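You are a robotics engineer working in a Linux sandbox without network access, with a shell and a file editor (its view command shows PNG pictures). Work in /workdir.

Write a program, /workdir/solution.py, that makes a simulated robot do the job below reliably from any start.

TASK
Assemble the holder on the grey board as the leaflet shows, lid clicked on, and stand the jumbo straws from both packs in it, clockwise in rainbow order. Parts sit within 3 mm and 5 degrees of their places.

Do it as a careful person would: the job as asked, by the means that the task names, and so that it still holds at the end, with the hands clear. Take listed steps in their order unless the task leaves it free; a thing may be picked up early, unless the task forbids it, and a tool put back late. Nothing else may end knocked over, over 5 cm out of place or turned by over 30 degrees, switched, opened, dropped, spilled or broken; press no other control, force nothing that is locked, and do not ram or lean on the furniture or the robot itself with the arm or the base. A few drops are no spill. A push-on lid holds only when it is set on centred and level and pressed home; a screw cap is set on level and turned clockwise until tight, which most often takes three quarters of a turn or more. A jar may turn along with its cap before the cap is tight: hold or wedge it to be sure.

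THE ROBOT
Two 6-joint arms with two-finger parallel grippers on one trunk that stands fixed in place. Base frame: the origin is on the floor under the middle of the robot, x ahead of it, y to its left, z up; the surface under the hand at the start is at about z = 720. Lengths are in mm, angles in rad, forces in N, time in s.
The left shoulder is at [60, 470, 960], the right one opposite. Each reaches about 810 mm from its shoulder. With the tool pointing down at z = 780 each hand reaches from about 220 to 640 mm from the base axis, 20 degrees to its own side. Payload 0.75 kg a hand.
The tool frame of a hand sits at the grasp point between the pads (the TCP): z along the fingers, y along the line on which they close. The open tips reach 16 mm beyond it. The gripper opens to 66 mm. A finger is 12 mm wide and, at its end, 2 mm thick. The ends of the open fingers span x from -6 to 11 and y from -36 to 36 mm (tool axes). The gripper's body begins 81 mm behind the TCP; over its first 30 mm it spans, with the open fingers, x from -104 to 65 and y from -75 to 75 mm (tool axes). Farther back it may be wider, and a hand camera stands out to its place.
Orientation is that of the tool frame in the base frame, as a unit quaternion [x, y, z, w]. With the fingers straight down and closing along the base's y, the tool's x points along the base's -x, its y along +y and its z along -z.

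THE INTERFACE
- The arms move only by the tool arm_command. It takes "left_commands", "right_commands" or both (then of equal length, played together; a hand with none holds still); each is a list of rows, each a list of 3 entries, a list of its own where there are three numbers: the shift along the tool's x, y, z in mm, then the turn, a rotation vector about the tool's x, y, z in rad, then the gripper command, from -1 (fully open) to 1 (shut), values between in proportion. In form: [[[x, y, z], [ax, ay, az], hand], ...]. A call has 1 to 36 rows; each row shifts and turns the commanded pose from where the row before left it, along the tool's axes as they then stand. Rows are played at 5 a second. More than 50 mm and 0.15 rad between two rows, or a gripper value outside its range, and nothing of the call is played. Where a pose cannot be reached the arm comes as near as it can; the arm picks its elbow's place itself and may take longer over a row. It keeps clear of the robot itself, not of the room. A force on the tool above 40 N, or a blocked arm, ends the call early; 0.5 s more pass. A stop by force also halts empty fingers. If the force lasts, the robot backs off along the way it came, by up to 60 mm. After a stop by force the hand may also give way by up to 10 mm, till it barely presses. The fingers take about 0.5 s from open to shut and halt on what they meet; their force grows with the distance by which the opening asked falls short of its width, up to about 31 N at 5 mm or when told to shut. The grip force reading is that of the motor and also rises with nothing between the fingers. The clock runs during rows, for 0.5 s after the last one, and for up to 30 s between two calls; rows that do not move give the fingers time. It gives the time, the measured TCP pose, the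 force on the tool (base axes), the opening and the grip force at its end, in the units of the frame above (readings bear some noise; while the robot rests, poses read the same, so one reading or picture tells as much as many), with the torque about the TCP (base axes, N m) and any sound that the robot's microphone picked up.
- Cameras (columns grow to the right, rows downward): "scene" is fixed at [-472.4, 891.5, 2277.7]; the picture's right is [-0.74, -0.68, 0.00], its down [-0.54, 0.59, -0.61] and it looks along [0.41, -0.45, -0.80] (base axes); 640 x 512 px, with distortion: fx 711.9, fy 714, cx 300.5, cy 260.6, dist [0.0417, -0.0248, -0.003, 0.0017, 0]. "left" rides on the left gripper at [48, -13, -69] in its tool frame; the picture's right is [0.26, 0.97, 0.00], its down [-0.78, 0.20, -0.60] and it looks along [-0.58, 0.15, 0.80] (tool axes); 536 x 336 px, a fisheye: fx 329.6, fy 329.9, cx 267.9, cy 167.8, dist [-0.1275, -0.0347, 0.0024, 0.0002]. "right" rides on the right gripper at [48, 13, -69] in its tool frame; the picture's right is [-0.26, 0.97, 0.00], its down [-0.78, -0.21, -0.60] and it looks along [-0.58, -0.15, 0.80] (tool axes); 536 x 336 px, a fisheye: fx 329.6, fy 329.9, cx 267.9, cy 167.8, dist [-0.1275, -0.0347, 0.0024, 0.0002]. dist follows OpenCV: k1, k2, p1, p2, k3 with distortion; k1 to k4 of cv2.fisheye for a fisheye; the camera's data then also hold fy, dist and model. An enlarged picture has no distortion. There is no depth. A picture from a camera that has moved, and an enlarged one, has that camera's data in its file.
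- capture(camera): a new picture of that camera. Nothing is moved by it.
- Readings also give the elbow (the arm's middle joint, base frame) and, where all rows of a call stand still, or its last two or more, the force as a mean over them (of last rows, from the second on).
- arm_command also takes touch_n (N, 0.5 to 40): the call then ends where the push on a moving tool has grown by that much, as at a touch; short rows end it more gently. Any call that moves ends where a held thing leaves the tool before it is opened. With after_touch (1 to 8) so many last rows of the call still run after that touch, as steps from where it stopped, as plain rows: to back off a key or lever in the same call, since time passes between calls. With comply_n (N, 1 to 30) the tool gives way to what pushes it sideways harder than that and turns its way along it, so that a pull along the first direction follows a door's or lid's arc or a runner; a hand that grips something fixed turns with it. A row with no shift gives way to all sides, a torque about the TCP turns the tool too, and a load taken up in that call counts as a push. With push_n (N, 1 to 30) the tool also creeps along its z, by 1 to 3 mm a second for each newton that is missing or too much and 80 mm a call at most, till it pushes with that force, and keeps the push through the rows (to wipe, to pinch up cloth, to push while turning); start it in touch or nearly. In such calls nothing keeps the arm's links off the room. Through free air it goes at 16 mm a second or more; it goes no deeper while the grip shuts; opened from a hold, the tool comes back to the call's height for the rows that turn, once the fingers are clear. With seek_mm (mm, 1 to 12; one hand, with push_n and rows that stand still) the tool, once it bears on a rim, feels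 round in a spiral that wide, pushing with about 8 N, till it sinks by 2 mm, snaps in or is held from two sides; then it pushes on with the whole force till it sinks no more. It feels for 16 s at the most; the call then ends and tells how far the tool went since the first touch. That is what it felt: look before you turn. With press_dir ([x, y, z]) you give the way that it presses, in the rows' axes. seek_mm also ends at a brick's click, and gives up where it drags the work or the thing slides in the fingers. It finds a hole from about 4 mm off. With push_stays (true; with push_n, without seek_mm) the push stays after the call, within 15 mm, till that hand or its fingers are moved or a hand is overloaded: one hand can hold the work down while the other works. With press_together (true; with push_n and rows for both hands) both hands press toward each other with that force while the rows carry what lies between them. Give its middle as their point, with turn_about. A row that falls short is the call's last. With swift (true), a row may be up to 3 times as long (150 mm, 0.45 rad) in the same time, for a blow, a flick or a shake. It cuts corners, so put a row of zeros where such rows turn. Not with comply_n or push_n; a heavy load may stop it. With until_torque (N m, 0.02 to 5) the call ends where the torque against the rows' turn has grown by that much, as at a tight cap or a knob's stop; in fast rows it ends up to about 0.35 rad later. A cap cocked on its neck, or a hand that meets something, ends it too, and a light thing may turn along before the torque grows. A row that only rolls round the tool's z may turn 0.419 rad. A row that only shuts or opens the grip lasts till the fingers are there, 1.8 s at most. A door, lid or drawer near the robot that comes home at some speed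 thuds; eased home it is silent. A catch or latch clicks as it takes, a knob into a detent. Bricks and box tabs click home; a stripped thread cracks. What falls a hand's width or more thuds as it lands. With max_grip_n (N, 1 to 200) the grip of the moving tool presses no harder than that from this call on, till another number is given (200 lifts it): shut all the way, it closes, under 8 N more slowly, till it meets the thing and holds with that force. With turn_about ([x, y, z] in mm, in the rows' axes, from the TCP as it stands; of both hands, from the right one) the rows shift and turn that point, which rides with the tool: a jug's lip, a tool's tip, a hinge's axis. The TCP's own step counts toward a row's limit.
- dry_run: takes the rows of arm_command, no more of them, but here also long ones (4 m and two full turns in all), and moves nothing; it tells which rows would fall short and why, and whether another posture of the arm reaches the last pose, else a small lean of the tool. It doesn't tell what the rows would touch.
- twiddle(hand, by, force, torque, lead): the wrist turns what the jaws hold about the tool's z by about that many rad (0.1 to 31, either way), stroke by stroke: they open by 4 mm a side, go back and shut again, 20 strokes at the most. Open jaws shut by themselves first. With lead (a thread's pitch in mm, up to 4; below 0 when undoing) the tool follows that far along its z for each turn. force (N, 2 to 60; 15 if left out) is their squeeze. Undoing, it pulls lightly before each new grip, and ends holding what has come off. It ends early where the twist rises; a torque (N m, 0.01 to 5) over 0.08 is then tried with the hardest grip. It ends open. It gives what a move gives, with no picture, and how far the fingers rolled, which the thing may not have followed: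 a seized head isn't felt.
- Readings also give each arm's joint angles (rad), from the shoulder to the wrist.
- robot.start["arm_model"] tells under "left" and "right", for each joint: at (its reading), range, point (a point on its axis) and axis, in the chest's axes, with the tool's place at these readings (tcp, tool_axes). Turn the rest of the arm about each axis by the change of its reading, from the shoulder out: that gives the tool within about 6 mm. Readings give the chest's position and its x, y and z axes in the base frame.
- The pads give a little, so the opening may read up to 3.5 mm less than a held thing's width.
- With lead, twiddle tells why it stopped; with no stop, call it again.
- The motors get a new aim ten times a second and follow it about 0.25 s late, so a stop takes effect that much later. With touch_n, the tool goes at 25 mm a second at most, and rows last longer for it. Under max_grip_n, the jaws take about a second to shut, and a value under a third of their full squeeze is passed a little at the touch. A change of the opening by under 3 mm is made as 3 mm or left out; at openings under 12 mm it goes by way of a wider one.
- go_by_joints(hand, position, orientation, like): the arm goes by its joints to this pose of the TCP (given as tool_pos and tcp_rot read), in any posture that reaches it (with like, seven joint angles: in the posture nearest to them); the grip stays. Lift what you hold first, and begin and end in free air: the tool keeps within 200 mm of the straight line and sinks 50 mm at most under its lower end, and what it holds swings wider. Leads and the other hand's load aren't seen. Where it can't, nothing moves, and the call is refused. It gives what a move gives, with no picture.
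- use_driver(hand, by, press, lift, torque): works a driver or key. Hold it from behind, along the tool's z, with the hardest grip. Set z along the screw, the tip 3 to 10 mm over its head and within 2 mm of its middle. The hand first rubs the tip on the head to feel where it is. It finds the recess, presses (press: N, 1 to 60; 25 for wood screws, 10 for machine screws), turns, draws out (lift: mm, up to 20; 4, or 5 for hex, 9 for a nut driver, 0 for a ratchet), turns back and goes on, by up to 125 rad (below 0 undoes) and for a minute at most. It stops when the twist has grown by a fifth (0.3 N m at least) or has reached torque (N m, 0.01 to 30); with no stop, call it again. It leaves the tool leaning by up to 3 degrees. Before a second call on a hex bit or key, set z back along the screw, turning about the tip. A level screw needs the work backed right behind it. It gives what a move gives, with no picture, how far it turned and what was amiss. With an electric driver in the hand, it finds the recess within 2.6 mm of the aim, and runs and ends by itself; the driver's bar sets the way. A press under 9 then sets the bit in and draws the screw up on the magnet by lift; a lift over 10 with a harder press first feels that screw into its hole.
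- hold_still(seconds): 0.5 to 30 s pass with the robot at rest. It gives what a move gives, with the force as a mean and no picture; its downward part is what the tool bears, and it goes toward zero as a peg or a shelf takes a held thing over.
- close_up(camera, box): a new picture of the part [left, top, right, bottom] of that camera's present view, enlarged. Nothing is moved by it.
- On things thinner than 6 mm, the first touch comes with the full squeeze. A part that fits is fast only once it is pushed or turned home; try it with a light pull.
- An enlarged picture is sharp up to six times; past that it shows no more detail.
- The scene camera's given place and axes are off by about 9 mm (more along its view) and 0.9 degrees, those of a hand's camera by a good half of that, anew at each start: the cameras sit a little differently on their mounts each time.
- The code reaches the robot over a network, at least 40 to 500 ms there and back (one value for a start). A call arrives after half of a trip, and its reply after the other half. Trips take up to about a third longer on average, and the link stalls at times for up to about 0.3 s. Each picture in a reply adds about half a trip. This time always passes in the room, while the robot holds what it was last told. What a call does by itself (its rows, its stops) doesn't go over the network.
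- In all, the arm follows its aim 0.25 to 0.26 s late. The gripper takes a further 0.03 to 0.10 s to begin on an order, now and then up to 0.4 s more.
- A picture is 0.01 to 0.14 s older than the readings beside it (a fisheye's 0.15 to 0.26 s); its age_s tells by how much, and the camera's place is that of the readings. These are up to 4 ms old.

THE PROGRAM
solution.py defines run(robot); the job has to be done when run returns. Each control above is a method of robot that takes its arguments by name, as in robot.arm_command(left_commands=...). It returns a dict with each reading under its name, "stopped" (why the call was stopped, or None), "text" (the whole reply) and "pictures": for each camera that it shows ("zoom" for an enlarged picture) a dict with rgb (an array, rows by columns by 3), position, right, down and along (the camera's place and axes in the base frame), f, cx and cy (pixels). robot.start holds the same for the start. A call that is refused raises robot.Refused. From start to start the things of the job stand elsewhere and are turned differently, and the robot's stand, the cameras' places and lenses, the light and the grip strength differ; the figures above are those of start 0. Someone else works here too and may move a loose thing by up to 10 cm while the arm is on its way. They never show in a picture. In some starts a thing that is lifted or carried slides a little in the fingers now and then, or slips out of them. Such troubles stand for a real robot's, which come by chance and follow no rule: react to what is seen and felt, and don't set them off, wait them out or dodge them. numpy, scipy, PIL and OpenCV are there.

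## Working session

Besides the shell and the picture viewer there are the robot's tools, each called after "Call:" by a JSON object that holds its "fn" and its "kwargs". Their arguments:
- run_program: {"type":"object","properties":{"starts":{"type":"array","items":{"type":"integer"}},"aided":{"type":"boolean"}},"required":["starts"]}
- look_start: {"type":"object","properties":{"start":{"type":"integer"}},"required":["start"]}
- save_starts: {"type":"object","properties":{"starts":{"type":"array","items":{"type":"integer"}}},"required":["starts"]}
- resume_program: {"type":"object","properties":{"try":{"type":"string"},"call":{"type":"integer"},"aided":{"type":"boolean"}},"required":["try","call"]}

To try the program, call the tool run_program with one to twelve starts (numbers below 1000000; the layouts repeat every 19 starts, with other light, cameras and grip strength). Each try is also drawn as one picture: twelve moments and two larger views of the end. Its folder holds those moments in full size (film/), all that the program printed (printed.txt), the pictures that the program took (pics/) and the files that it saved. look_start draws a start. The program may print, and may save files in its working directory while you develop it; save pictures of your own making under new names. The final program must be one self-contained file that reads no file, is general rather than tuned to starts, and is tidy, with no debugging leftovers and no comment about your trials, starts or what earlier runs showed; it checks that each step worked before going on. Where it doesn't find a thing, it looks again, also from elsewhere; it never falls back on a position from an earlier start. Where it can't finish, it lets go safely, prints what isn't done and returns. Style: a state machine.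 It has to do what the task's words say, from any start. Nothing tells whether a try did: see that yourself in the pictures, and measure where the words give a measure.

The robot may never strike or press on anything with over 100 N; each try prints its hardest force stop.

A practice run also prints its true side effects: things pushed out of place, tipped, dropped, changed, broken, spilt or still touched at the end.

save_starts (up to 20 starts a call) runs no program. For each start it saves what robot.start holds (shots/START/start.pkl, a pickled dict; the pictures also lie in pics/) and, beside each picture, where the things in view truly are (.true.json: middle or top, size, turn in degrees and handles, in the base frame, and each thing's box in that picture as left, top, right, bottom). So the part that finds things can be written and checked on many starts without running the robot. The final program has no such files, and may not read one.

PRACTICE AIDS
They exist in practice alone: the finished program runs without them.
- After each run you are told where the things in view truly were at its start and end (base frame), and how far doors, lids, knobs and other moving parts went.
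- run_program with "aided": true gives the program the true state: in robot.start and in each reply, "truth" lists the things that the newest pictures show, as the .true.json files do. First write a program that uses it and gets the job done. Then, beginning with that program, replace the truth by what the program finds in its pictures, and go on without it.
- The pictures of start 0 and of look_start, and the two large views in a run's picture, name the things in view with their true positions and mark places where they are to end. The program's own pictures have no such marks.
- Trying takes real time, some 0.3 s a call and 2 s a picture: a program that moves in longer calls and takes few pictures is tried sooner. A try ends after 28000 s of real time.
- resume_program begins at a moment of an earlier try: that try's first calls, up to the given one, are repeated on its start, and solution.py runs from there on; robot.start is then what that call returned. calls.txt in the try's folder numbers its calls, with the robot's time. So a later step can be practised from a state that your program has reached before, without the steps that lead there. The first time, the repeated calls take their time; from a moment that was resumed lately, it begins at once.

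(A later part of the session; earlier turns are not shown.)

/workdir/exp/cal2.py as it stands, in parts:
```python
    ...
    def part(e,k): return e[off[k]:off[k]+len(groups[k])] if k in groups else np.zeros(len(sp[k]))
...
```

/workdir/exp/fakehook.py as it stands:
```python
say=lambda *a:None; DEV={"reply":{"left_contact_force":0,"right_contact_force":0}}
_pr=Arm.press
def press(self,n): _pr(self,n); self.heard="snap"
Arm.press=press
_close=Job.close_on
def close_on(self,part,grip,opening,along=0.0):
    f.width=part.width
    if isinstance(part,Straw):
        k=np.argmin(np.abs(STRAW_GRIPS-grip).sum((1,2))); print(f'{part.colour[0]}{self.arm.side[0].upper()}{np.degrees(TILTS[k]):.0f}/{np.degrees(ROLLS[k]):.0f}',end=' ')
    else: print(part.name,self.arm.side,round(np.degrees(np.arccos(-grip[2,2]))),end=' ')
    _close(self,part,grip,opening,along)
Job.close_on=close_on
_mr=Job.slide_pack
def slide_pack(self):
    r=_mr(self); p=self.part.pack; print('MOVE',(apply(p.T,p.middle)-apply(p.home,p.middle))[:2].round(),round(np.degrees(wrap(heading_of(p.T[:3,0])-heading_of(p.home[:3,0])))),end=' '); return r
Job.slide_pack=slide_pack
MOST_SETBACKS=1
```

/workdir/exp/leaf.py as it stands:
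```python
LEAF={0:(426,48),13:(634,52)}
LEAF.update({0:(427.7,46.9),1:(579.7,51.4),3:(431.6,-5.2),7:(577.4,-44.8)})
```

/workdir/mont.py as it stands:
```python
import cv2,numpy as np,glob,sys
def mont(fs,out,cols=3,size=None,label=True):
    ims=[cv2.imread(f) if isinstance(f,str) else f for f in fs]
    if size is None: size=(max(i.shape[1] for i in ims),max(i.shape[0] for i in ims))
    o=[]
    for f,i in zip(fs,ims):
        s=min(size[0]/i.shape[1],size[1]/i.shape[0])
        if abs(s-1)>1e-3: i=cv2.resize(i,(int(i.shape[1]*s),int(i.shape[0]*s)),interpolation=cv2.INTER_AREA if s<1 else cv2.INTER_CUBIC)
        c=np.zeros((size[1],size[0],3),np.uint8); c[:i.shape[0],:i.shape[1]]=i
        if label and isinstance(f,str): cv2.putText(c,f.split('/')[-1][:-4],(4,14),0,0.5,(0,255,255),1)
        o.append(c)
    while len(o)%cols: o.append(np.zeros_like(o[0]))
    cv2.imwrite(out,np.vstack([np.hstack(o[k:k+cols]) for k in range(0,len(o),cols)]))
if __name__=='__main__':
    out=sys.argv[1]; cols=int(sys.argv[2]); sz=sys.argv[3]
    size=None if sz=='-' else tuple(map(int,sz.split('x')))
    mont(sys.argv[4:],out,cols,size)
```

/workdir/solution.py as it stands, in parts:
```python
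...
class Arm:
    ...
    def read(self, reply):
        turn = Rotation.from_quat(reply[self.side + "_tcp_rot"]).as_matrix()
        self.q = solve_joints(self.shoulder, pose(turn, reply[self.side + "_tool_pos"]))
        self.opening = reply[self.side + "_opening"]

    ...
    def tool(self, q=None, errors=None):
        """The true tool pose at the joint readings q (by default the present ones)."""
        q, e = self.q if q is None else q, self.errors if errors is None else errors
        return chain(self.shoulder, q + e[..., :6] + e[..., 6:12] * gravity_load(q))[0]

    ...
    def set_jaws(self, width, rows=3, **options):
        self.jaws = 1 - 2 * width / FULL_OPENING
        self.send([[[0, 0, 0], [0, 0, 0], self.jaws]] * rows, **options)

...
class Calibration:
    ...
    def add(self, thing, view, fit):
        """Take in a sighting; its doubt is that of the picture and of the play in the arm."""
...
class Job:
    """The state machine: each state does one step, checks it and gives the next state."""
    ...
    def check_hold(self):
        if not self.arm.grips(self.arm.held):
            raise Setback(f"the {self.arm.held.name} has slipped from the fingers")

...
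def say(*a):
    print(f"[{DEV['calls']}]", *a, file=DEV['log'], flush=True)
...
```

```bash
cd /workdir; cat mk.sh; cat > exp/x_drop.py <<'E'

_carry, _align = Job.carry, Job.align
DROPPED = set()
def drop(job, kind):
    if not isinstance(job.part, Straw): return
    k = 12 - len(job.to_do); phase = int(job.robot.start['left_tool_pos'][0] * 10) % 4
    if k in DROPPED or (k + phase) % 2 or ((k + phase) // 2) % 3 not in kind: return
    DROPPED.add(k); print('DROP', job.part.name, kind); say('  DROP', kind, job.arm.tool() @ job.arm.hold @ [0, 0, 105, 1])
    job.arm.set_jaws(20); job.arm.set_jaws(0)
    job.check_hold()
def carry(self):
    drop(self, (0, 1)); return _carry(self)
def align(self):
    drop(self, (2,)); return _align(self)
Job.carry, Job.align = carry, align
E
./mk.sh dev exp/x_drop.py; python -c "import ast;ast.parse(open('solution.py').read())"; timeout 500 python exp/fake.py 4 2>&1 | tail -3
```

```text
#!/bin/bash
# mk.sh [dev]  : build solution.py
cd /workdir; cat src/[a-f]_*.py > solution.py
[ "$1" = dev ] && cat exp/wrap.py >> solution.py
[ -n "$2" ] && cat $2 >> solution.py
python -m py_compile solution.py && wc -l solution.py
1992 solution.py
insert right 15 lid left 30 rL0/-14 rR15/0 yL20/0 MOVE [-20.  30.] -20 oL10/0 bR20/0 MOVE [-20. -20.] 16 oR20/0 yL20/0 yR20/0 gL20/0 gR20/0 bL20/-14 bR20/0 pL20/0 pR20/0 Done.
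4 798 calls 146 pics 4454 rows 35 s
```

Call:
{"fn": "run_program", "kwargs": {"starts": [42,22,26,33,34,37,44,48]}}

```text
start 42: the program ran to its end; ended at 625 s after 294 calls; force stops 0; side effects: none; picture: runs/032_start42/film.png
truly, at the start (base frame, mm): straw holder middle [500.0, -51.0, 778.0], turned -89.0 degrees; drain insert middle [503.0, -186.0, 770.0], turned -89.0 degrees; jumbo straw middle [478.0, 287.0, 737.0], turned 89.0 degrees; jumbo straw middle [506.0, 287.0, 737.0], turned 89.0 degrees; jumbo straw middle [534.0, 286.0, 737.0], turned 89.0 degrees; jumbo straw middle [562.0, 286.0, 737.0], turned 89.0 degrees; jumbo straw middle [590.0, 285.0, 737.0], turned 89.0 degrees; jumbo straw middle [618.0, 285.0, 737.0], turned 89.0 degrees; jumbo straw middle [480.0, -411.0, 737.0], turned -88.0 degrees; jumbo straw middle [508.0, -410.0, 737.0], turned -88.0 degrees; jumbo straw middle [536.0, -409.0, 737.0], turned -88.0 degrees; jumbo straw middle [564.0, -408.0, 737.0], turned -88.0 degrees; jumbo straw middle [592.0, -407.0, 737.0], turned -88.0 degrees; jumbo straw middle [620.0, -406.0, 737.0], turned -88.0 degrees; holder lid middle [497.0, 86.0, 746.0], turned -89.0 degrees; parts board middle [500.0, -51.0, 723.0], turned -89.0 degrees
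truly, at the end (base frame, mm): straw holder middle [501.0, -51.0, 778.0], turned -89.0 degrees; drain insert middle [500.0, -51.0, 775.0], turned -89.0 degrees; jumbo straw middle [479.0, 287.0, 737.0], turned 91.0 degrees; jumbo straw middle [507.0, 286.0, 737.0], turned 91.0 degrees; jumbo straw middle [540.0, 183.0, 735.0], turned -176.0 degrees; jumbo straw middle [563.0, 286.0, 737.0], turned 91.0 degrees; jumbo straw middle [591.0, 285.0, 737.0], turned 91.0 degrees; jumbo straw middle [619.0, 285.0, 737.0], turned 91.0 degrees; jumbo straw middle [480.0, -411.0, 737.0], turned -88.0 degrees; jumbo straw middle [508.0, -410.0, 737.0], turned -88.0 degrees; jumbo straw middle [536.0, -409.0, 737.0], turned -88.0 degrees; jumbo straw middle [564.0, -408.0, 737.0], turned -88.0 degrees; jumbo straw middle [592.0, -407.0, 737.0], turned -88.0 degrees; jumbo straw middle [620.0, -406.0, 737.0], turned -88.0 degrees; holder lid middle [501.0, -51.0, 844.0], turned -88.0 degrees; straw pack middle [551.0, -428.0, 735.0], turned -88.0 degrees
DROP red straw of the left pack (0, 1)
Setback: the red straw of the left pack has slipped from the fingers
Setback: the fallen red straw of the left pack cannot be reached
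Setback: the fallen red straw of the left pack cannot be reached
Setback: the fallen red straw of the left pack cannot be reached
Setback: the fallen red straw of the left pack cannot be reached
Setback: the fallen red straw of the left pack cannot be reached
Setback: the fallen red straw of the left pack cannot be reached
Setback: the fallen red straw of the left pack cannot be reached
Setback: the fallen red straw of the left pack cannot be reached
Not done: red straw of the left pack, red straw of the right pack, orange straw of the left pack, orange straw of the right pack, yellow straw of the left pack, yellow straw of the right pack, green straw of the left pack, green straw of the right pack, blue straw of the left pack, blue straw of the right pack, purple straw of the left pack, purple straw of the right pack
calls 294 pictures 65 time 550

start 22: the program ran to its end; ended at 949 s after 445 calls; force stops 0; side effects: none; picture: runs/032_start22/film.png
truly, at the start (base frame, mm): straw holder middle [302.0, 11.0, 778.0], turned -87.0 degrees; drain insert middle [308.0, -124.0, 770.0], turned -87.0 degrees; jumbo straw middle [294.0, 376.0, 737.0], turned 91.0 degrees; jumbo straw middle [322.0, 377.0, 737.0], turned 91.0 degrees; jumbo straw middle [350.0, 377.0, 737.0], turned 91.0 degrees; jumbo straw middle [378.0, 378.0, 737.0], turned 91.0 degrees; jumbo straw middle [406.0, 378.0, 737.0], turned 91.0 degrees; jumbo straw middle [434.0, 379.0, 737.0], turned 91.0 degrees; jumbo straw middle [310.0, -343.0, 737.0], turned -107.0 degrees; jumbo straw middle [337.0, -351.0, 737.0], turned -107.0 degrees; jumbo straw middle [363.0, -359.0, 737.0], turned -107.0 degrees; jumbo straw middle [390.0, -368.0, 737.0], turned -107.0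 degrees; jumbo straw middle [417.0, -376.0, 737.0], turned -107.0 degrees; jumbo straw middle [444.0, -385.0, 737.0], turned -107.0 degrees; holder lid middle [296.0, 147.0, 746.0], turned -87.0 degrees; straw holder leaflet middle [525.0, 0.0, 853.0], turned -90.0 degrees
truly, at the end (base frame, mm): straw holder middle [304.0, 10.0, 778.0], turned -88.0 degrees; drain insert middle [304.0, 10.0, 775.0], turned -89.0 degrees; jumbo straw middle [280.0, 382.0, 737.0], turned 86.0 degrees; jumbo straw middle [307.0, 380.0, 737.0], turned 86.0 degrees; jumbo straw middle [339.0, 11.0, 844.0], turned -100.0 degrees; jumbo straw middle [365.0, 376.0, 737.0], turned 176.0 degrees; jumbo straw middle [402.0, 268.0, 733.0], turned -175.0 degrees; jumbo straw middle [420.0, 373.0, 737.0], turned 86.0 degrees; jumbo straw middle [310.0, -343.0, 737.0], turned -94.0 degrees; jumbo straw middle [335.0, -7.0, 844.0], turned 100.0 degrees; jumbo straw middle [363.0, -359.0, 737.0], turned -94.0 degrees; jumbo straw middle [390.0, -368.0, 737.0], turned -94.0 degrees; jumbo straw middle [417.0, -376.0, 737.0], turned -94.0 degrees; jumbo straw middle [444.0, -385.0, 737.0], turned -94.0 degrees; holder lid middle [304.0, 10.0, 844.0], turned -88.0 degrees; straw pack middle [351.0, 397.0, 735.0], turned -94.0 degrees
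DROP red straw of the left pack (0, 1)
Setback: the red straw of the left pack has slipped from the fingers
DROP orange straw of the left pack (0, 1)
Setback: the orange straw of the left pack has slipped from the fingers
Setback: the fallen orange straw of the left pack cannot be reached
Setback: the fallen orange straw of the left pack cannot be reached
Setback: the fallen orange straw of the left pack cannot be reached
Setback: the fallen orange straw of the left pack cannot be reached
Setback: the fallen orange straw of the left pack cannot be reached
Setback: the fallen orange straw of the left pack cannot be reached
Setback: the fallen orange straw of the left pack cannot be reached
Setback: the fallen orange straw of the left pack cannot be reached
Not done: orange straw of the left pack, orange straw of the right pack, yellow straw of the left pack, yellow straw of the right pack, green straw of the left pack, green straw of the right pack, blue straw of the left pack, blue straw of the right pack, purple straw of the left pack, purple straw of the right pack
calls 445 pictures 89 time 841

start 26: the program ran to its end; ended at 835 s after 444 calls; force stops 0; side effects: none; picture: runs/032_start26/film.png
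truly, at the start (base frame, mm): straw holder middle [470.0, -40.0, 778.0], turned -92.0 degrees; drain insert middle [465.0, -175.0, 770.0], turned -92.0 degrees; jumbo straw middle [425.0, 309.0, 737.0], turned 88.0 degrees; jumbo straw middle [453.0, 308.0, 737.0], turned 88.0 degrees; jumbo straw middle [481.0, 307.0, 737.0], turned 88.0 degrees; jumbo straw middle [509.0, 306.0, 737.0], turned 88.0 degrees; jumbo straw middle [537.0, 306.0, 737.0], turned 88.0 degrees; jumbo straw middle [565.0, 305.0, 737.0], turned 88.0 degrees; jumbo straw middle [417.0, -418.0, 737.0], turned -87.0 degrees; jumbo straw middle [445.0, -417.0, 737.0], turned -87.0 degrees; jumbo straw middle [473.0, -416.0, 737.0], turned -87.0 degrees; jumbo straw middle [501.0, -414.0, 737.0], turned -87.0 degrees; jumbo straw middle [529.0, -413.0, 737.0], turned -87.0 degrees; jumbo straw middle [557.0, -412.0, 737.0], turned -87.0 degrees; holder lid middle [474.0, 97.0, 746.0], turned -92.0 degrees; parts board middle [470.0, -40.0, 723.0], turned -92.0 degrees
truly, at the end (base frame, mm): straw holder middle [469.0, -41.0, 778.0], turned -92.0 degrees; drain insert middle [470.0, -41.0, 775.0], turned -92.0 degrees; jumbo straw middle [427.0, 308.0, 737.0], turned 118.0 degrees; jumbo straw middle [455.0, 307.0, 737.0], turned 118.0 degrees; jumbo straw middle [504.0, -42.0, 844.0], turned -150.0 degrees; jumbo straw middle [511.0, 306.0, 737.0], turned 118.0 degrees; jumbo straw middle [498.0, -237.0, 732.0], turned -152.0 degrees; jumbo straw middle [567.0, 305.0, 737.0], turned 118.0 degrees; jumbo straw middle [417.0, -418.0, 737.0], turned -105.0 degrees; jumbo straw middle [500.0, -59.0, 844.0], turned 90.0 degrees; jumbo straw middle [473.0, -416.0, 737.0], turned -105.0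 degrees; jumbo straw middle [501.0, -414.0, 737.0], turned -105.0 degrees; jumbo straw middle [528.0, -414.0, 737.0], turned -176.0 degrees; jumbo straw middle [557.0, -412.0, 737.0], turned -106.0 degrees; holder lid middle [469.0, -41.0, 844.0], turned -92.0 degrees; straw pack middle [488.0, -435.0, 735.0], turned -87.0 degrees
DROP red straw of the left pack (0, 1)
Setback: the red straw of the left pack has slipped from the fingers
Setback: the red straw of the left pack does not go into its hole
DROP orange straw of the left pack (2,)
Setback: the orange straw of the left pack has slipped from the fingers
Setback: the fallen orange straw of the left pack cannot be reached
Setback: the fallen orange straw of the left pack cannot be reached
Setback: the fallen orange straw of the left pack cannot be reached
Setback: the fallen orange straw of the left pack cannot be reached
Setback: the fallen orange straw of the left pack cannot be reached
Setback: the fallen orange straw of the left pack cannot be reached
Setback: the fallen orange straw of the left pack cannot be reached
Setback: the fallen orange straw of the left pack cannot be reached
Not done: orange straw of the left pack, orange straw of the right pack, yellow straw of the left pack, yellow straw of the right pack, green straw of the left pack, green straw of the right pack, blue straw of the left pack, blue straw of the right pack, purple straw of the left pack, purple straw of the right pack
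calls 444 pictures 90 time 749

start 33: the program ran to its end; ended at 842 s after 448 calls; force stops 0; side effects: none; picture: runs/032_start33/film.png
truly, at the start (base frame, mm): straw holder middle [412.0, -51.0, 778.0], turned -89.0 degrees; drain insert middle [414.0, -186.0, 770.0], turned -89.0 degrees; jumbo straw middle [360.0, 322.0, 737.0], turned 92.0 degrees; jumbo straw middle [388.0, 322.0, 737.0], turned 92.0 degrees; jumbo straw middle [416.0, 323.0, 737.0], turned 92.0 degrees; jumbo straw middle [444.0, 324.0, 737.0], turned 92.0 degrees; jumbo straw middle [472.0, 325.0, 737.0], turned 92.0 degrees; jumbo straw middle [500.0, 326.0, 737.0], turned 92.0 degrees; jumbo straw middle [452.0, -420.0, 737.0], turned -84.0 degrees; jumbo straw middle [480.0, -417.0, 737.0], turned -84.0 degrees; jumbo straw middle [507.0, -414.0, 737.0], turned -84.0 degrees; jumbo straw middle [535.0, -411.0, 737.0], turned -84.0 degrees; jumbo straw middle [563.0, -409.0, 737.0], turned -84.0 degrees; jumbo straw middle [591.0, -406.0, 737.0], turned -84.0 degrees; holder lid middle [411.0, 86.0, 746.0], turned -89.0 degrees; parts board middle [412.0, -51.0, 723.0], turned -89.0 degrees
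truly, at the end (base frame, mm): straw holder middle [416.0, -47.0, 778.0], turned -91.0 degrees; drain insert middle [417.0, -48.0, 775.0], turned -91.0 degrees; jumbo straw middle [360.0, 322.0, 737.0], turned 117.0 degrees; jumbo straw middle [388.0, 323.0, 737.0], turned 117.0 degrees; jumbo straw middle [452.0, -48.0, 844.0], turned -89.0 degrees; jumbo straw middle [444.0, 324.0, 737.0], turned 117.0 degrees; jumbo straw middle [445.0, -224.0, 732.0], turned 18.0 degrees; jumbo straw middle [500.0, 326.0, 737.0], turned 117.0 degrees; jumbo straw middle [452.0, -419.0, 737.0], turned -86.0 degrees; jumbo straw middle [447.0, -66.0, 844.0], turned 91.0 degrees; jumbo straw middle [508.0, -414.0, 737.0], turned -102.0 degrees; jumbo straw middle [535.0, -411.0, 737.0], turned -102.0 degrees; jumbo straw middle [563.0, -409.0, 737.0], turned -102.0 degrees; jumbo straw middle [591.0, -406.0, 737.0], turned -102.0 degrees; holder lid middle [416.0, -47.0, 844.0], turned -90.0 degrees; straw pack middle [429.0, 343.0, 735.0], turned -88.0 degrees
DROP red straw of the left pack (0, 1)
Setback: the red straw of the left pack has slipped from the fingers
DROP orange straw of the left pack (2,)
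Setback: the orange straw of the left pack has slipped from the fingers
Setback: the fallen orange straw of the left pack cannot be reached
Setback: the fallen orange straw of the left pack cannot be reached
Setback: the fallen orange straw of the left pack cannot be reached
Setback: the fallen orange straw of the left pack cannot be reached
Setback: the fallen orange straw of the left pack cannot be reached
Setback: the fallen orange straw of the left pack cannot be reached
Setback: the fallen orange straw of the left pack cannot be reached
Setback: the fallen orange straw of the left pack cannot be reached
Not done: orange straw of the left pack, orange straw of the right pack, yellow straw of the left pack, yellow straw of the right pack, green straw of the left pack, green straw of the right pack, blue straw of the left pack, blue straw of the right pack, purple straw of the left pack, purple straw of the right pack
calls 448 pictures 87 time 754

start 34: the program ran to its end; ended at 1044 s after 524 calls; force stops 0; side effects: none; picture: runs/032_start34/film.png
truly, at the start (base frame, mm): straw holder middle [453.0, 34.0, 778.0], turned -88.0 degrees; drain insert middle [457.0, -101.0, 770.0], turned -88.0 degrees; jumbo straw middle [430.0, 413.0, 737.0], turned 102.0 degrees; jumbo straw middle [458.0, 420.0, 737.0], turned 102.0 degrees; jumbo straw middle [485.0, 426.0, 737.0], turned 102.0 degrees; jumbo straw middle [512.0, 432.0, 737.0], turned 102.0 degrees; jumbo straw middle [540.0, 438.0, 737.0], turned 102.0 degrees; jumbo straw middle [567.0, 444.0, 737.0], turned 102.0 degrees; jumbo straw middle [492.0, -329.0, 737.0], turned -73.0 degrees; jumbo straw middle [519.0, -320.0, 737.0], turned -73.0 degrees; jumbo straw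 middle [545.0, -312.0, 737.0], turned -73.0 degrees; jumbo straw middle [572.0, -304.0, 737.0], turned -73.0 degrees; jumbo straw middle [599.0, -296.0, 737.0], turned -73.0 degrees; jumbo straw middle [626.0, -288.0, 737.0], turned -73.0 degrees; holder lid middle [449.0, 171.0, 746.0], turned -88.0 degrees; parts board middle [453.0, 34.0, 723.0], turned -88.0 degrees
truly, at the end (base frame, mm): straw holder middle [452.0, 33.0, 778.0], turned -89.0 degrees; drain insert middle [453.0, 34.0, 775.0], turned -89.0 degrees; jumbo straw middle [430.0, 413.0, 737.0], turned 107.0 degrees; jumbo straw middle [458.0, 419.0, 737.0], turned 107.0 degrees; jumbo straw middle [489.0, 35.0, 844.0], turned -89.0 degrees; jumbo straw middle [512.0, 432.0, 737.0], turned 107.0 degrees; jumbo straw middle [540.0, 438.0, 737.0], turned 107.0 degrees; jumbo straw middle [567.0, 444.0, 737.0], turned 107.0 degrees; jumbo straw middle [492.0, -329.0, 737.0], turned 17.0 degrees; jumbo straw middle [527.0, -16.0, 806.0], turned 82.0 degrees; jumbo straw middle [545.0, -312.0, 737.0], turned 17.0 degrees; jumbo straw middle [572.0, -304.0, 737.0], turned 17.0 degrees; jumbo straw middle [599.0, -296.0, 737.0], turned 17.0 degrees; jumbo straw middle [626.0, -288.0, 737.0], turned 17.0 degrees; holder lid middle [452.0, 33.0, 844.0], turned -88.0 degrees; straw pack middle [494.0, 448.0, 735.0], turned -78.0 degrees
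DROP red straw of the right pack (2,)
Setback: the red straw of the right pack has slipped from the fingers
Setback: the red straw of the right pack is not seen clearly
Setback: the red straw of the right pack is not seen clearly
Setback: the red straw of the right pack is not seen clearly
Setback: the red straw of the right pack is not seen clearly
Setback: the red straw of the right pack is not seen clearly
Setback: the red straw of the right pack is not seen clearly
Setback: the red straw of the right pack is not seen clearly
Setback: the red straw of the right pack is not seen clearly
Not done: red straw of the right pack, orange straw of the left pack, orange straw of the right pack, yellow straw of the left pack, yellow straw of the right pack, green straw of the left pack, green straw of the right pack, blue straw of the left pack, blue straw of the right pack, purple straw of the left pack, purple straw of the right pack
calls 524 pictures 130 time 948

start 37: the program ran to its end; ended at 1110 s after 571 calls; force stops 0; side effects: none; picture: runs/032_start37/film.png
truly, at the start (base frame, mm): straw holder middle [316.0, 90.0, 778.0], turned -88.0 degrees; drain insert middle [321.0, -45.0, 770.0], turned -88.0 degrees; jumbo straw middle [245.0, 479.0, 737.0], turned 90.0 degrees; jumbo straw middle [273.0, 479.0, 737.0], turned 90.0 degrees; jumbo straw middle [301.0, 480.0, 737.0], turned 90.0 degrees; jumbo straw middle [329.0, 480.0, 737.0], turned 90.0 degrees; jumbo straw middle [357.0, 480.0, 737.0], turned 90.0 degrees; jumbo straw middle [385.0, 480.0, 737.0], turned 90.0 degrees; jumbo straw middle [340.0, -248.0, 737.0], turned -85.0 degrees; jumbo straw middle [368.0, -246.0, 737.0], turned -85.0 degrees; jumbo straw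 middle [396.0, -243.0, 737.0], turned -85.0 degrees; jumbo straw middle [424.0, -241.0, 737.0], turned -85.0 degrees; jumbo straw middle [452.0, -238.0, 737.0], turned -85.0 degrees; jumbo straw middle [479.0, -236.0, 737.0], turned -85.0 degrees; holder lid middle [311.0, 227.0, 746.0], turned -88.0 degrees; straw holder leaflet middle [525.0, 100.0, 853.0], turned -90.0 degrees
truly, at the end (base frame, mm): straw holder middle [313.0, 89.0, 778.0], turned -87.0 degrees; drain insert middle [312.0, 89.0, 775.0], turned -88.0 degrees; jumbo straw middle [335.0, -94.0, 732.0], turned -158.0 degrees; jumbo straw middle [273.0, 480.0, 737.0], turned -103.0 degrees; jumbo straw middle [349.0, 91.0, 844.0], turned -20.0 degrees; jumbo straw middle [329.0, 480.0, 737.0], turned 103.0 degrees; jumbo straw middle [332.0, 59.0, 844.0], turned -20.0 degrees; jumbo straw middle [385.0, 480.0, 737.0], turned 103.0 degrees; jumbo straw middle [318.0, -301.0, 737.0], turned -55.0 degrees; jumbo straw middle [344.0, 73.0, 844.0], turned 100.0 degrees; jumbo straw middle [370.0, -281.0, 737.0], turned -54.0 degrees; jumbo straw middle [396.0, -272.0, 737.0], turned -157.0 degrees; jumbo straw middle [422.0, -260.0, 737.0], turned -155.0 degrees; jumbo straw middle [315.0, 53.0, 844.0], turned 121.0 degrees; holder lid middle [313.0, 89.0, 844.0], turned -87.0 degrees; straw pack middle [315.0, 499.0, 735.0], turned -90.0 degrees
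DROP red straw of the left pack (0, 1)
Setback: the red straw of the left pack has slipped from the fingers
DROP orange straw of the left pack (0, 1)
Setback: the orange straw of the left pack has slipped from the fingers
DROP yellow straw of the left pack (2,)
Setback: the yellow straw of the left pack has slipped from the fingers
Setback: the fallen yellow straw of the left pack cannot be reached
Setback: the fallen yellow straw of the left pack cannot be reached
Setback: the fallen yellow straw of the left pack cannot be reached
Setback: the fallen yellow straw of the left pack cannot be reached
Setback: the fallen yellow straw of the left pack cannot be reached
Setback: the fallen yellow straw of the left pack cannot be reached
Setback: the fallen yellow straw of the left pack cannot be reached
Setback: the fallen yellow straw of the left pack cannot be reached
Not done: yellow straw of the left pack, yellow straw of the right pack, green straw of the left pack, green straw of the right pack, blue straw of the left pack, blue straw of the right pack, purple straw of the left pack, purple straw of the right pack
calls 571 pictures 109 time 1003

start 44: the program ran to its end; ended at 710 s after 386 calls; force stops 0; side effects: none; picture: runs/032_start44/film.png
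truly, at the start (base frame, mm): straw holder middle [315.0, 12.0, 778.0], turned -93.0 degrees; drain insert middle [308.0, -122.0, 770.0], turned -93.0 degrees; jumbo straw middle [266.0, 341.0, 737.0], turned 102.0 degrees; jumbo straw middle [293.0, 347.0, 737.0], turned 102.0 degrees; jumbo straw middle [321.0, 353.0, 737.0], turned 102.0 degrees; jumbo straw middle [348.0, 358.0, 737.0], turned 102.0 degrees; jumbo straw middle [375.0, 364.0, 737.0], turned 102.0 degrees; jumbo straw middle [403.0, 370.0, 737.0], turned 102.0 degrees; jumbo straw middle [321.0, -313.0, 737.0], turned -108.0 degrees; jumbo straw middle [348.0, -321.0, 737.0], turned -108.0 degrees; jumbo straw middle [374.0, -330.0, 737.0], turned -108.0 degrees; jumbo straw middle [401.0, -338.0, 737.0], turned -108.0 degrees; jumbo straw middle [428.0, -347.0, 737.0], turned -108.0 degrees; jumbo straw middle [454.0, -355.0, 737.0], turned -108.0 degrees; holder lid middle [321.0, 149.0, 746.0], turned -93.0 degrees; straw holder leaflet middle [525.0, 0.0, 853.0], turned -90.0 degrees
truly, at the end (base frame, mm): straw holder middle [315.0, 12.0, 778.0], turned -93.0 degrees; drain insert middle [314.0, 13.0, 775.0], turned -93.0 degrees; jumbo straw middle [266.0, 341.0, 737.0], turned 107.0 degrees; jumbo straw middle [293.0, 347.0, 737.0], turned 107.0 degrees; jumbo straw middle [350.0, 12.0, 844.0], turned -100.0 degrees; jumbo straw middle [348.0, 358.0, 737.0], turned 107.0 degrees; jumbo straw middle [375.0, 364.0, 737.0], turned 107.0 degrees; jumbo straw middle [403.0, 370.0, 737.0], turned 107.0 degrees; jumbo straw middle [279.0, -360.0, 737.0], turned 145.0 degrees; jumbo straw middle [394.0, -140.0, 726.0], turned -3.0 degrees; jumbo straw middle [335.0, -354.0, 737.0],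 turned -103.0 degrees; jumbo straw middle [363.0, -352.0, 737.0], turned -104.0 degrees; jumbo straw middle [390.0, -351.0, 737.0], turned -107.0 degrees; jumbo straw middle [419.0, -347.0, 737.0], turned -105.0 degrees; holder lid middle [315.0, 12.0, 844.0], turned -92.0 degrees; straw pack middle [350.0, -373.0, 735.0], turned -84.0 degrees
DROP red straw of the right pack (2,)
Setback: the red straw of the right pack has slipped from the fingers
Setback: the fallen red straw of the right pack cannot be reached
Setback: the fallen red straw of the right pack cannot be reached
Setback: the fallen red straw of the right pack cannot be reached
Setback: the fallen red straw of the right pack cannot be reached
Setback: the fallen red straw of the right pack cannot be reached
Setback: the fallen red straw of the right pack cannot be reached
Setback: the fallen red straw of the right pack cannot be reached
Setback: the fallen red straw of the right pack cannot be reached
Not done: red straw of the right pack, orange straw of the left pack, orange straw of the right pack, yellow straw of the left pack, yellow straw of the right pack, green straw of the left pack, green straw of the right pack, blue straw of the left pack, blue straw of the right pack, purple straw of the left pack, purple straw of the right pack
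calls 386 pictures 77 time 674

start 48: the program ran to its end; ended at 1367 s after 689 calls; force stops 0; side effects: none; picture: runs/032_start48/film.png
truly, at the start (base frame, mm): straw holder middle [297.0, 86.0, 778.0], turned -89.0 degrees; drain insert middle [300.0, -49.0, 770.0], turned -89.0 degrees; jumbo straw middle [284.0, 426.0, 737.0], turned 99.0 degrees; jumbo straw middle [312.0, 430.0, 737.0], turned 99.0 degrees; jumbo straw middle [339.0, 435.0, 737.0], turned 99.0 degrees; jumbo straw middle [367.0, 439.0, 737.0], turned 99.0 degrees; jumbo straw middle [394.0, 444.0, 737.0], turned 99.0 degrees; jumbo straw middle [422.0, 448.0, 737.0], turned 99.0 degrees; jumbo straw middle [310.0, -232.0, 737.0], turned -95.0 degrees; jumbo straw middle [338.0, -235.0, 737.0], turned -95.0 degrees; jumbo straw middle [366.0, -238.0, 737.0], turned -95.0 degrees; jumbo straw middle [394.0, -240.0, 737.0], turned -95.0 degrees; jumbo straw middle [422.0, -243.0, 737.0], turned -95.0 degrees; jumbo straw middle [449.0, -246.0, 737.0], turned -95.0 degrees; holder lid middle [295.0, 223.0, 746.0], turned -89.0 degrees; straw holder leaflet middle [525.0, 100.0, 853.0], turned -90.0 degrees
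truly, at the end (base frame, mm): straw holder middle [271.0, 76.0, 778.0], turned -95.0 degrees; drain insert middle [271.0, 76.0, 775.0], turned -94.0 degrees; jumbo straw middle [264.0, 450.0, 737.0], turned 96.0 degrees; jumbo straw middle [292.0, 449.0, 737.0], turned 96.0 degrees; jumbo straw middle [307.0, 73.0, 844.0], turned -104.0 degrees; jumbo straw middle [347.0, 448.0, 737.0], turned 122.0 degrees; jumbo straw middle [285.0, 43.0, 844.0], turned -105.0 degrees; jumbo straw middle [404.0, 444.0, 737.0], turned 96.0 degrees; jumbo straw middle [284.0, -282.0, 737.0], turned -70.0 degrees; jumbo straw middle [300.0, 55.0, 844.0], turned 93.0 degrees; jumbo straw middle [339.0, -272.0, 737.0], turned -70.0 degrees; jumbo straw middle [366.0, -269.0, 737.0], turned 81.0 degrees; jumbo straw middle [395.0, -261.0, 737.0], turned 81.0 degrees; jumbo straw middle [329.0, 55.0, 732.0], turned -26.0 degrees; holder lid middle [271.0, 76.0, 844.0], turned -95.0 degrees; straw pack middle [335.0, 467.0, 735.0], turned -93.0 degrees
DROP red straw of the right pack (0, 1)
Setback: the red straw of the right pack has slipped from the fingers
DROP orange straw of the right pack (2,)
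Setback: the orange straw of the right pack has slipped from the fingers
Setback: the fingers do not get to the orange straw of the right pack
Setback: the fingers do not get to the orange straw of the right pack
Setback: the fingers do not get to the orange straw of the right pack
Setback: the fingers do not get to the orange straw of the right pack
Setback: the fingers do not get to the orange straw of the right pack
Setback: the fingers do not get to the orange straw of the right pack
Setback: the fingers do not get to the orange straw of the right pack
Setback: the fingers do not get to the orange straw of the right pack
Not done: orange straw of the right pack, yellow straw of the left pack, yellow straw of the right pack, green straw of the left pack, green straw of the right pack, blue straw of the left pack, blue straw of the right pack, purple straw of the left pack, purple straw of the right pack
calls 689 pictures 116 time 1211
```

```bash
cd /workdir; python - <<'E'
import re,glob
from mont import mont
fs=[]
for s in (42,22,26,33,34,37,44,48):
    L=open(f'runs/032_start{s}/log.txt').read()
    tail=L[L.rfind('DROP'):]
    print(s,tail.split('\n')[0][:90])
    vs=re.findall(r' v(\d+) \w+ \w+ straw of the \w+ pack: (\w+) (.*)',tail)
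    for v in vs[:3]: print('   ',v[0],v[1],v[2][:110])
    fs+= [f"runs/032_start{s}/o{int(v[0]):03d}.jpg" for v in vs[:2]]
mont(fs,'/tmp/m.png',4,(420,420))
E
```

```text
42 DROP (0, 1) [540.4 182.8 789.8   1. ]
    50 ok share 0.98 n 160 at [549.2 185.  733.6] off [ 0.1 -2.7  5.3  1.7 -8.5  3.6]
    51 ok share 0.99 n 164 at [542.  183.1 722.4] off [-0.   5.6  3.8 -1.3  7.3 -7.6]
    52 ok share 0.99 n 149 at [555.9 184.7 723.6] off [ 0.  -0.1 -1.2 -0.7 -6.9 -6.4]
22 DROP (0, 1) [388.2 267.3 789.7   1. ]
    72 no sweep hit
    73 ok share 0.97 n 156 at [404.4 266.8 734. ] off [  0.1  -0.5  15.9   1.6 -15.6   4. ]
    74 ok share 0.98 n 138 at [405.5 265.9 735.5] off [ 0.1 -5.2 -0.8 -1.1 -1.   5.5]
26 DROP (2,) [495.  -88.6 983.2   1. ]
    73 no sweep hit
    74 ok share 1.00 n 143 at [ 501.8 -239.2  722.9] off [  0.1   2.4  -6.9 135.3 -67.2  -7.1]
    75 ok share 0.96 n 137 at [ 497.7 -235.4  736.2] off [ 0.   4.9  0.3 -5.  -2.3  6.2]
33 DROP (2,) [ 443.6 -103.6  985.5    1. ]
    70 no sweep hit
    71 ok share 1.00 n 165 at [ 445.2 -236.3  716.4] off [ -0.5  -3.9 -16.7 111.9 -69.6 -13.6]
    72 ok share 0.96 n 158 at [ 441.4 -233.1  730. ] off [-0.   0.7  1.  -4.1 -2.8 -0. ]
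34 DROP (2,) [503.4   4.5 984.5   1. ]
    58 no sweep hit
    59 BAD share 0.47 n 74 at [543.8 -28.4 731.9] off [  0.7   3.6 -19.9  51.5  -7.1   1.9]
    60 ok share 0.63 n 84 at [511.5  18.8 730.7] off [   1.1    5.3  -23.4 -138.2  -63.7    0.7]
37 DROP (2,) [294.7  37.1 982.4   1. ]
    92 no sweep hit
    93 ok share 1.00 n 155 at [348.7 -99.4 725.7] off [ -0.5   1.1  54.2  88.2 116.7  -4.3]
    94 ok share 1.00 n 137 at [345.7 -94.7 730.8] off [ 0.  -0.2  0.3 -5.5 -1.   0.8]
44 DROP (2,) [363.7 -15.6 985.3   1. ]
    60 no sweep hit
    61 ok share 1.00 n 160 at [ 394.4 -138.2  731.2] off [  2.    3.3 -61.3  89.7 -91.8   1.2]
    62 ok share 1.00 n 163 at [ 396.8 -137.9  725. ] off [-0.  -0.8 -1.  -0.5  2.4 -5. ]
48 DROP (2,) [297.3  30.7 983.9   1. ]
    81 no sweep hit
    82 ok share 0.88 n 128 at [355.6  71.7 733.2] off [  1.2   9.  -15.5 -41.9  56.4   3.2]
    83 ok share 0.98 n 161 at [355.8  74.8 730.8] off [ 0.   0.4 -1.1 -3.  -0.6  0.8]
```

View /tmp/m.png

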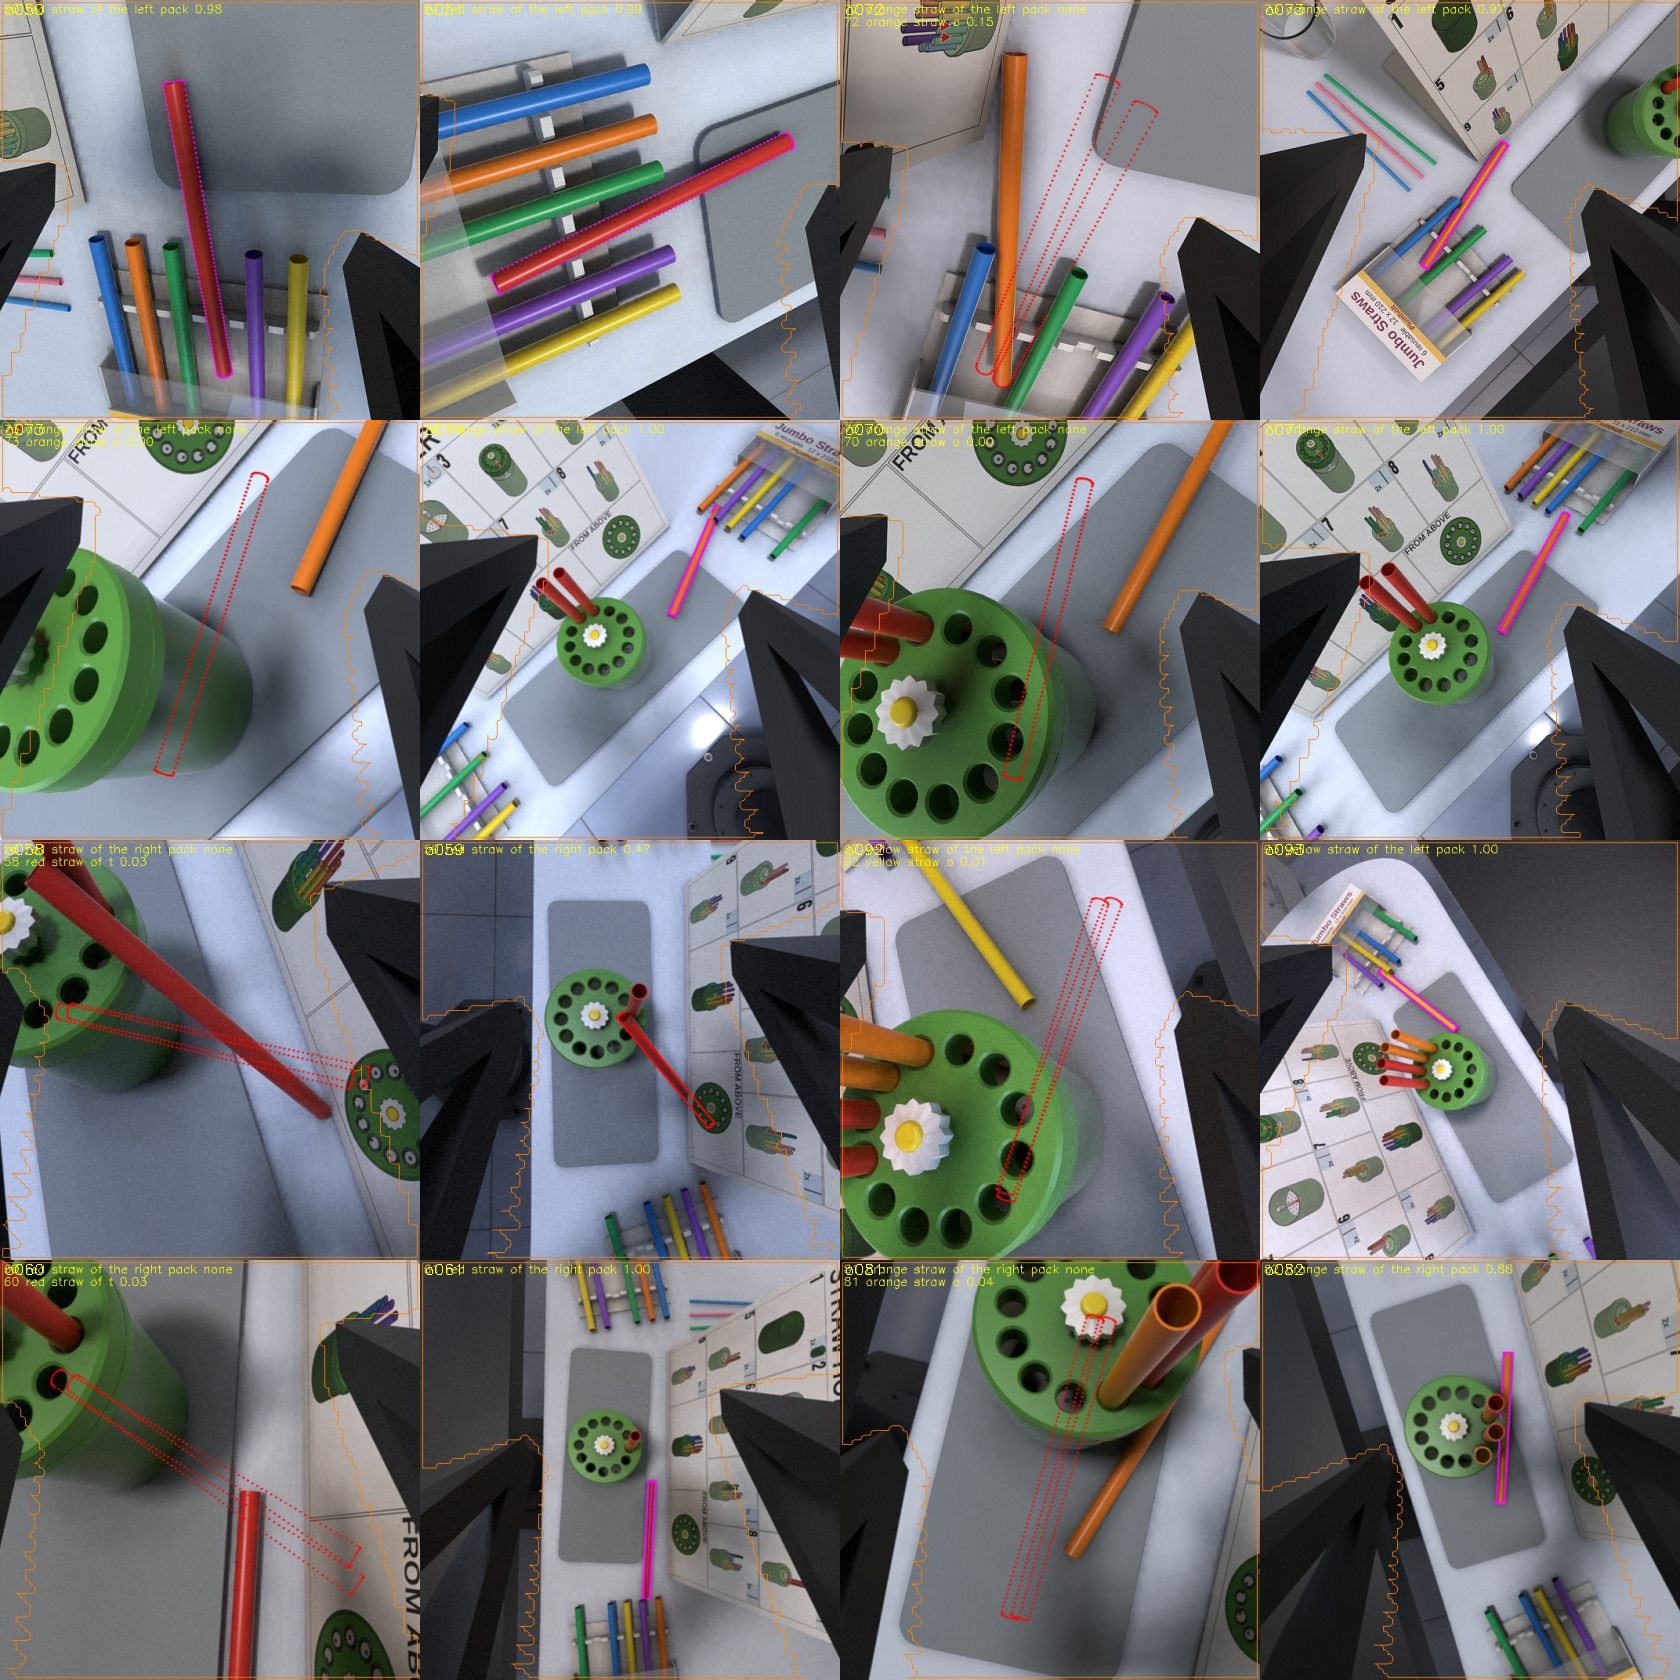

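```bash
cd /workdir; L=runs/032_start48/log.txt; n=$(grep -n "DROP (2" $L | cut -d: -f1); sed -n "$((n+4)),$((n+42))p" $L | cut -c1-150; for s in 22 26 33 37 48; do grep -A22 "DROP (0" runs/032_start$s/log.txt | grep "fuse\|settle" | head -6 | cut -c1-130; echo; done
```

```text
[440] == choose orange straw of the right pack t=839
[440] == pick_up_straw orange straw of the right pack t=839
[443]   v81 right orange straw of the right pack: no sweep hit
[443]   v81 right track orange straw o: BAD share 0.04 n 7 at [305.8  32.3 729.8] off [-0.  -0.6 -0.7 -1.5  7.5 -0.2] 0.0s
[446]   v82 right orange straw of the right pack: ok share 0.88 n 128 at [355.6  71.7 733.2] off [  1.2   9.  -15.5 -41.9  56.4   3.2]
[449]   v83 right orange straw of the right pack: ok share 0.98 n 161 at [355.8  74.8 730.8] off [ 0.   0.4 -1.1 -3.  -0.6  0.8]
[452]   v84 right orange straw of the right pack: ok share 0.87 n 142 at [356.8  74.4 728.3] off [-0.   2.1  0.6  0.   1.  -1.7]
[452]   fit/fuse v[83, 84] share 0.92 n 302 off [-0.  -0.   0.  -0.   0.   0.1] doubt 6640.78
[455]   fit/lying_straw v[85] share 0.97 n 77 off [-0.   0.  -0.   0.   0.3  2.7]
[458]   settle True in 1: [1.4 1.6 0.1] -> [-0.5 -0.6  0.3]
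[459]   settle True in 0: [-0.9  0.5 -0.1] -> [-0.9  0.5 -0.1]
[463]   settle False in 3: [-2.6  0.4 -4.1] -> [-3.4 -0.9 -3.8]
[467]   settle False in 4: [-3.4 -0.9 -3.8] -> [-3.4 -1.  -3.6]
[467]   SETBACK the fingers do not get to the orange straw of the right pack
[467] == recover orange straw of the right pack t=878
[471] == choose orange straw of the right pack t=884
[471] == pick_up_straw orange straw of the right pack t=884
[475]   v86 right orange straw of the right pack: ok share 0.95 n 157 at [348.3  79.1 727.4] off [-0.  -0.4 -2.1  1.   9.  -2.6]
[479]   v87 right orange straw of the right pack: BAD share 0.18 n 30 at [343.6  77.3 730.3] off [ 0.   0.3 -3.5 -3.2  3.8  0.3]
[479]   v87 right track orange straw o: BAD share 0.41 n 68 at [348.8  75.3 731.6] off [ 0.   0.8 -0.1 -3.4 -1.7  1.6] 0.0s
[482]   v88 right orange straw of the right pack: ok share 0.90 n 113 at [347.8  73.9 732.7] off [-0.  -4.4  0.3 -5.  -1.3  2.7]
[486]   v89 right orange straw of the right pack: ok share 0.98 n 163 at [347.8  75.  731.3] off [ 0.  -0.1 -0.3  1.   0.5  1.3]
[486]   fit/fuse v[86, 89] share 0.98 n 327 off [ 0.  -0.4 -0.1 -1.3 -0.1  0.2] doubt 6640.78
[490]   fit/lying_straw v[90] share 0.97 n 76 off [ 0.   0.  -0.  -0.   0.5  2.2]
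[492]   settle True in 0: [-0.3  0.4 -0.4] -> [-0.3  0.4 -0.4]
[493]   settle True in 0: [ 0.2  0.7 -0.5] -> [ 0.2  0.7 -0.5]
[497]   settle False in 3: [-1.3 -0.3 -3.7] -> [-2.  -2.4 -3.5]
[501]   settle False in 4: [-2.  -2.4 -3.5] -> [-1.8 -1.6 -3.3]
[501]   SETBACK the fingers do not get to the orange straw of the right pack
[501] == recover orange straw of the right pack t=930
[505] == choose orange straw of the right pack t=936
[505] == pick_up_straw orange straw of the right pack t=936
[508]   v91 right orange straw of the right pack: ok share 0.95 n 157 at [345.1  74.2 726.6] off [-0.  -0.5 -1.  -2.   2.3 -3.4]
[511]   v92 right orange straw of the right pack: ok share 0.98 n 160 at [343.   67.4 731.8] off [-0.  -1.8 -0.6 -7.1 -0.4  1.8]
[511]   fit/fuse v[91, 92] share 0.98 n 321 off [-0.  -0.5 -0.1 -1.4 -0.  -0.4] doubt 6640.78
[514]   fit/lying_straw v[93] share 0.97 n 76 off [ 0.   0.  -0.  -0.1  0.7  1.6]
[516]   settle True in 0: [ 0.5  1.1 -0.3] -> [ 0.5  1.1 -0.3]
[517]   settle True in 0: [ 0.9  0.3 -0.4] -> [ 0.9  0.3 -0.4]
[521]   settle False in 3: [-1.6 -0.9 -2.5] -> [-1.5 -1.4 -3. ]
[235]   fit/fuse v[50, 51] share 0.92 n 292 off [ 0.  -0.1 -0.  -0.1 -0.2  0.3] doubt 6640.78
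[240]   settle True in 0: [ 0.1 -0.6 -0.2] -> [ 0.1 -0.6 -0.2]
[241]   settle True in 0: [-0.   0.   0.7] -> [-0.   0.   0.7]
[245]   settle False in 3: [-0.8 -0.5 -1.2] -> [-0.9 -0.5 -1.1]
[245]   settle True in 0: [-0.9 -0.5 -1.1] -> [-0.9 -0.5 -1.1]
[255]   fit/fuse v[53, 54] share 0.92 n 229 off [-0.1  0.1 -0.  -0.2 -0.2  0.7] doubt 0.27

[225]   fit/fuse v[50, 51] share 0.95 n 313 off [-0. -0.  0.  0.  0. -0.] doubt 6640.78
[230]   settle True in 0: [ 1.2 -0.8  1.4] -> [ 1.2 -0.8  1.4]
[231]   settle True in 0: [ 0.7 -0.6 -0.9] -> [ 0.7 -0.6 -0.9]
[234]   settle True in 2: [ 0.9 -0.7  1.6] -> [-0.5  0.  -0.9]
[244]   fit/fuse v[53, 54] share 0.92 n 227 off [ 0.   0.  -0.  -0.   0.1  0.2] doubt 0.35
[245]   settle True in 0: [ 0.6  1.  -0.9] -> [ 0.6  1.  -0.9]

[239]   fit/fuse v[50, 51] share 0.99 n 299 off [-0.  -0.   0.  -0.   0.  -0.1] doubt 6640.78
[245]   settle True in 1: [-2.7 -0.2  1.4] -> [-1.2 -0.3  1.1]
[248]   settle False in 2: [ 0.5  0.8 -2.3] -> [ 0.2 -2.3  1. ]
[252]   settle False in 3: [-2.3  1.5  0.1] -> [-1.   1.6 -2. ]
[253]   settle True in 1: [-1.   1.6 -2. ] -> [ 1.  -0.5  1.8]
[263]   fit/fuse v[53, 54] share 0.93 n 229 off [-0.2  0.1 -0.  -0.4 -0.6  0.7] doubt 0.31

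[237]   fit/fuse v[52, 53] share 0.96 n 317 off [ 0.   0.1 -0.  -1.3  0.3 -0.8] doubt 6640.78
[242]   settle True in 0: [0.6 0.5 0.7] -> [0.6 0.5 0.7]
[243]   settle True in 0: [ 0.5  0.4 -0.2] -> [ 0.5  0.4 -0.2]
[244]   settle True in 0: [-0.1  0.4 -0.1] -> [-0.1  0.4 -0.1]
[254]   fit/fuse v[55, 56] share 0.98 n 246 off [ 0.  -0.  -0.  -0.   0.2  0.6] doubt 0.25
[255]   settle True in 0: [-0.4 -0.3 -0.9] -> [-0.4 -0.3 -0.9]

[280]   fit/fuse v[58, 59] share 0.97 n 314 off [ 0.   0.3  0.   0.8  0.1 -0.4] doubt 6640.78
[287]   settle True in 2: [0.6 1.6 1.3] -> [-0.6 -0.6 -0.3]
[288]   settle True in 0: [0.5 0.6 0.6] -> [0.5 0.6 0.6]
[289]   settle True in 0: [0.9 0.9 0.6] -> [0.9 0.9 0.6]
[299]   fit/fuse v[61, 62] share 0.96 n 200 off [ 0.   0.   0.  -0.3 -0.1  1.2] doubt 0.31
[300]   settle False in 0: [ 0.2 -1.  -0.2] -> [ 0.2 -1.  -0.2]
```

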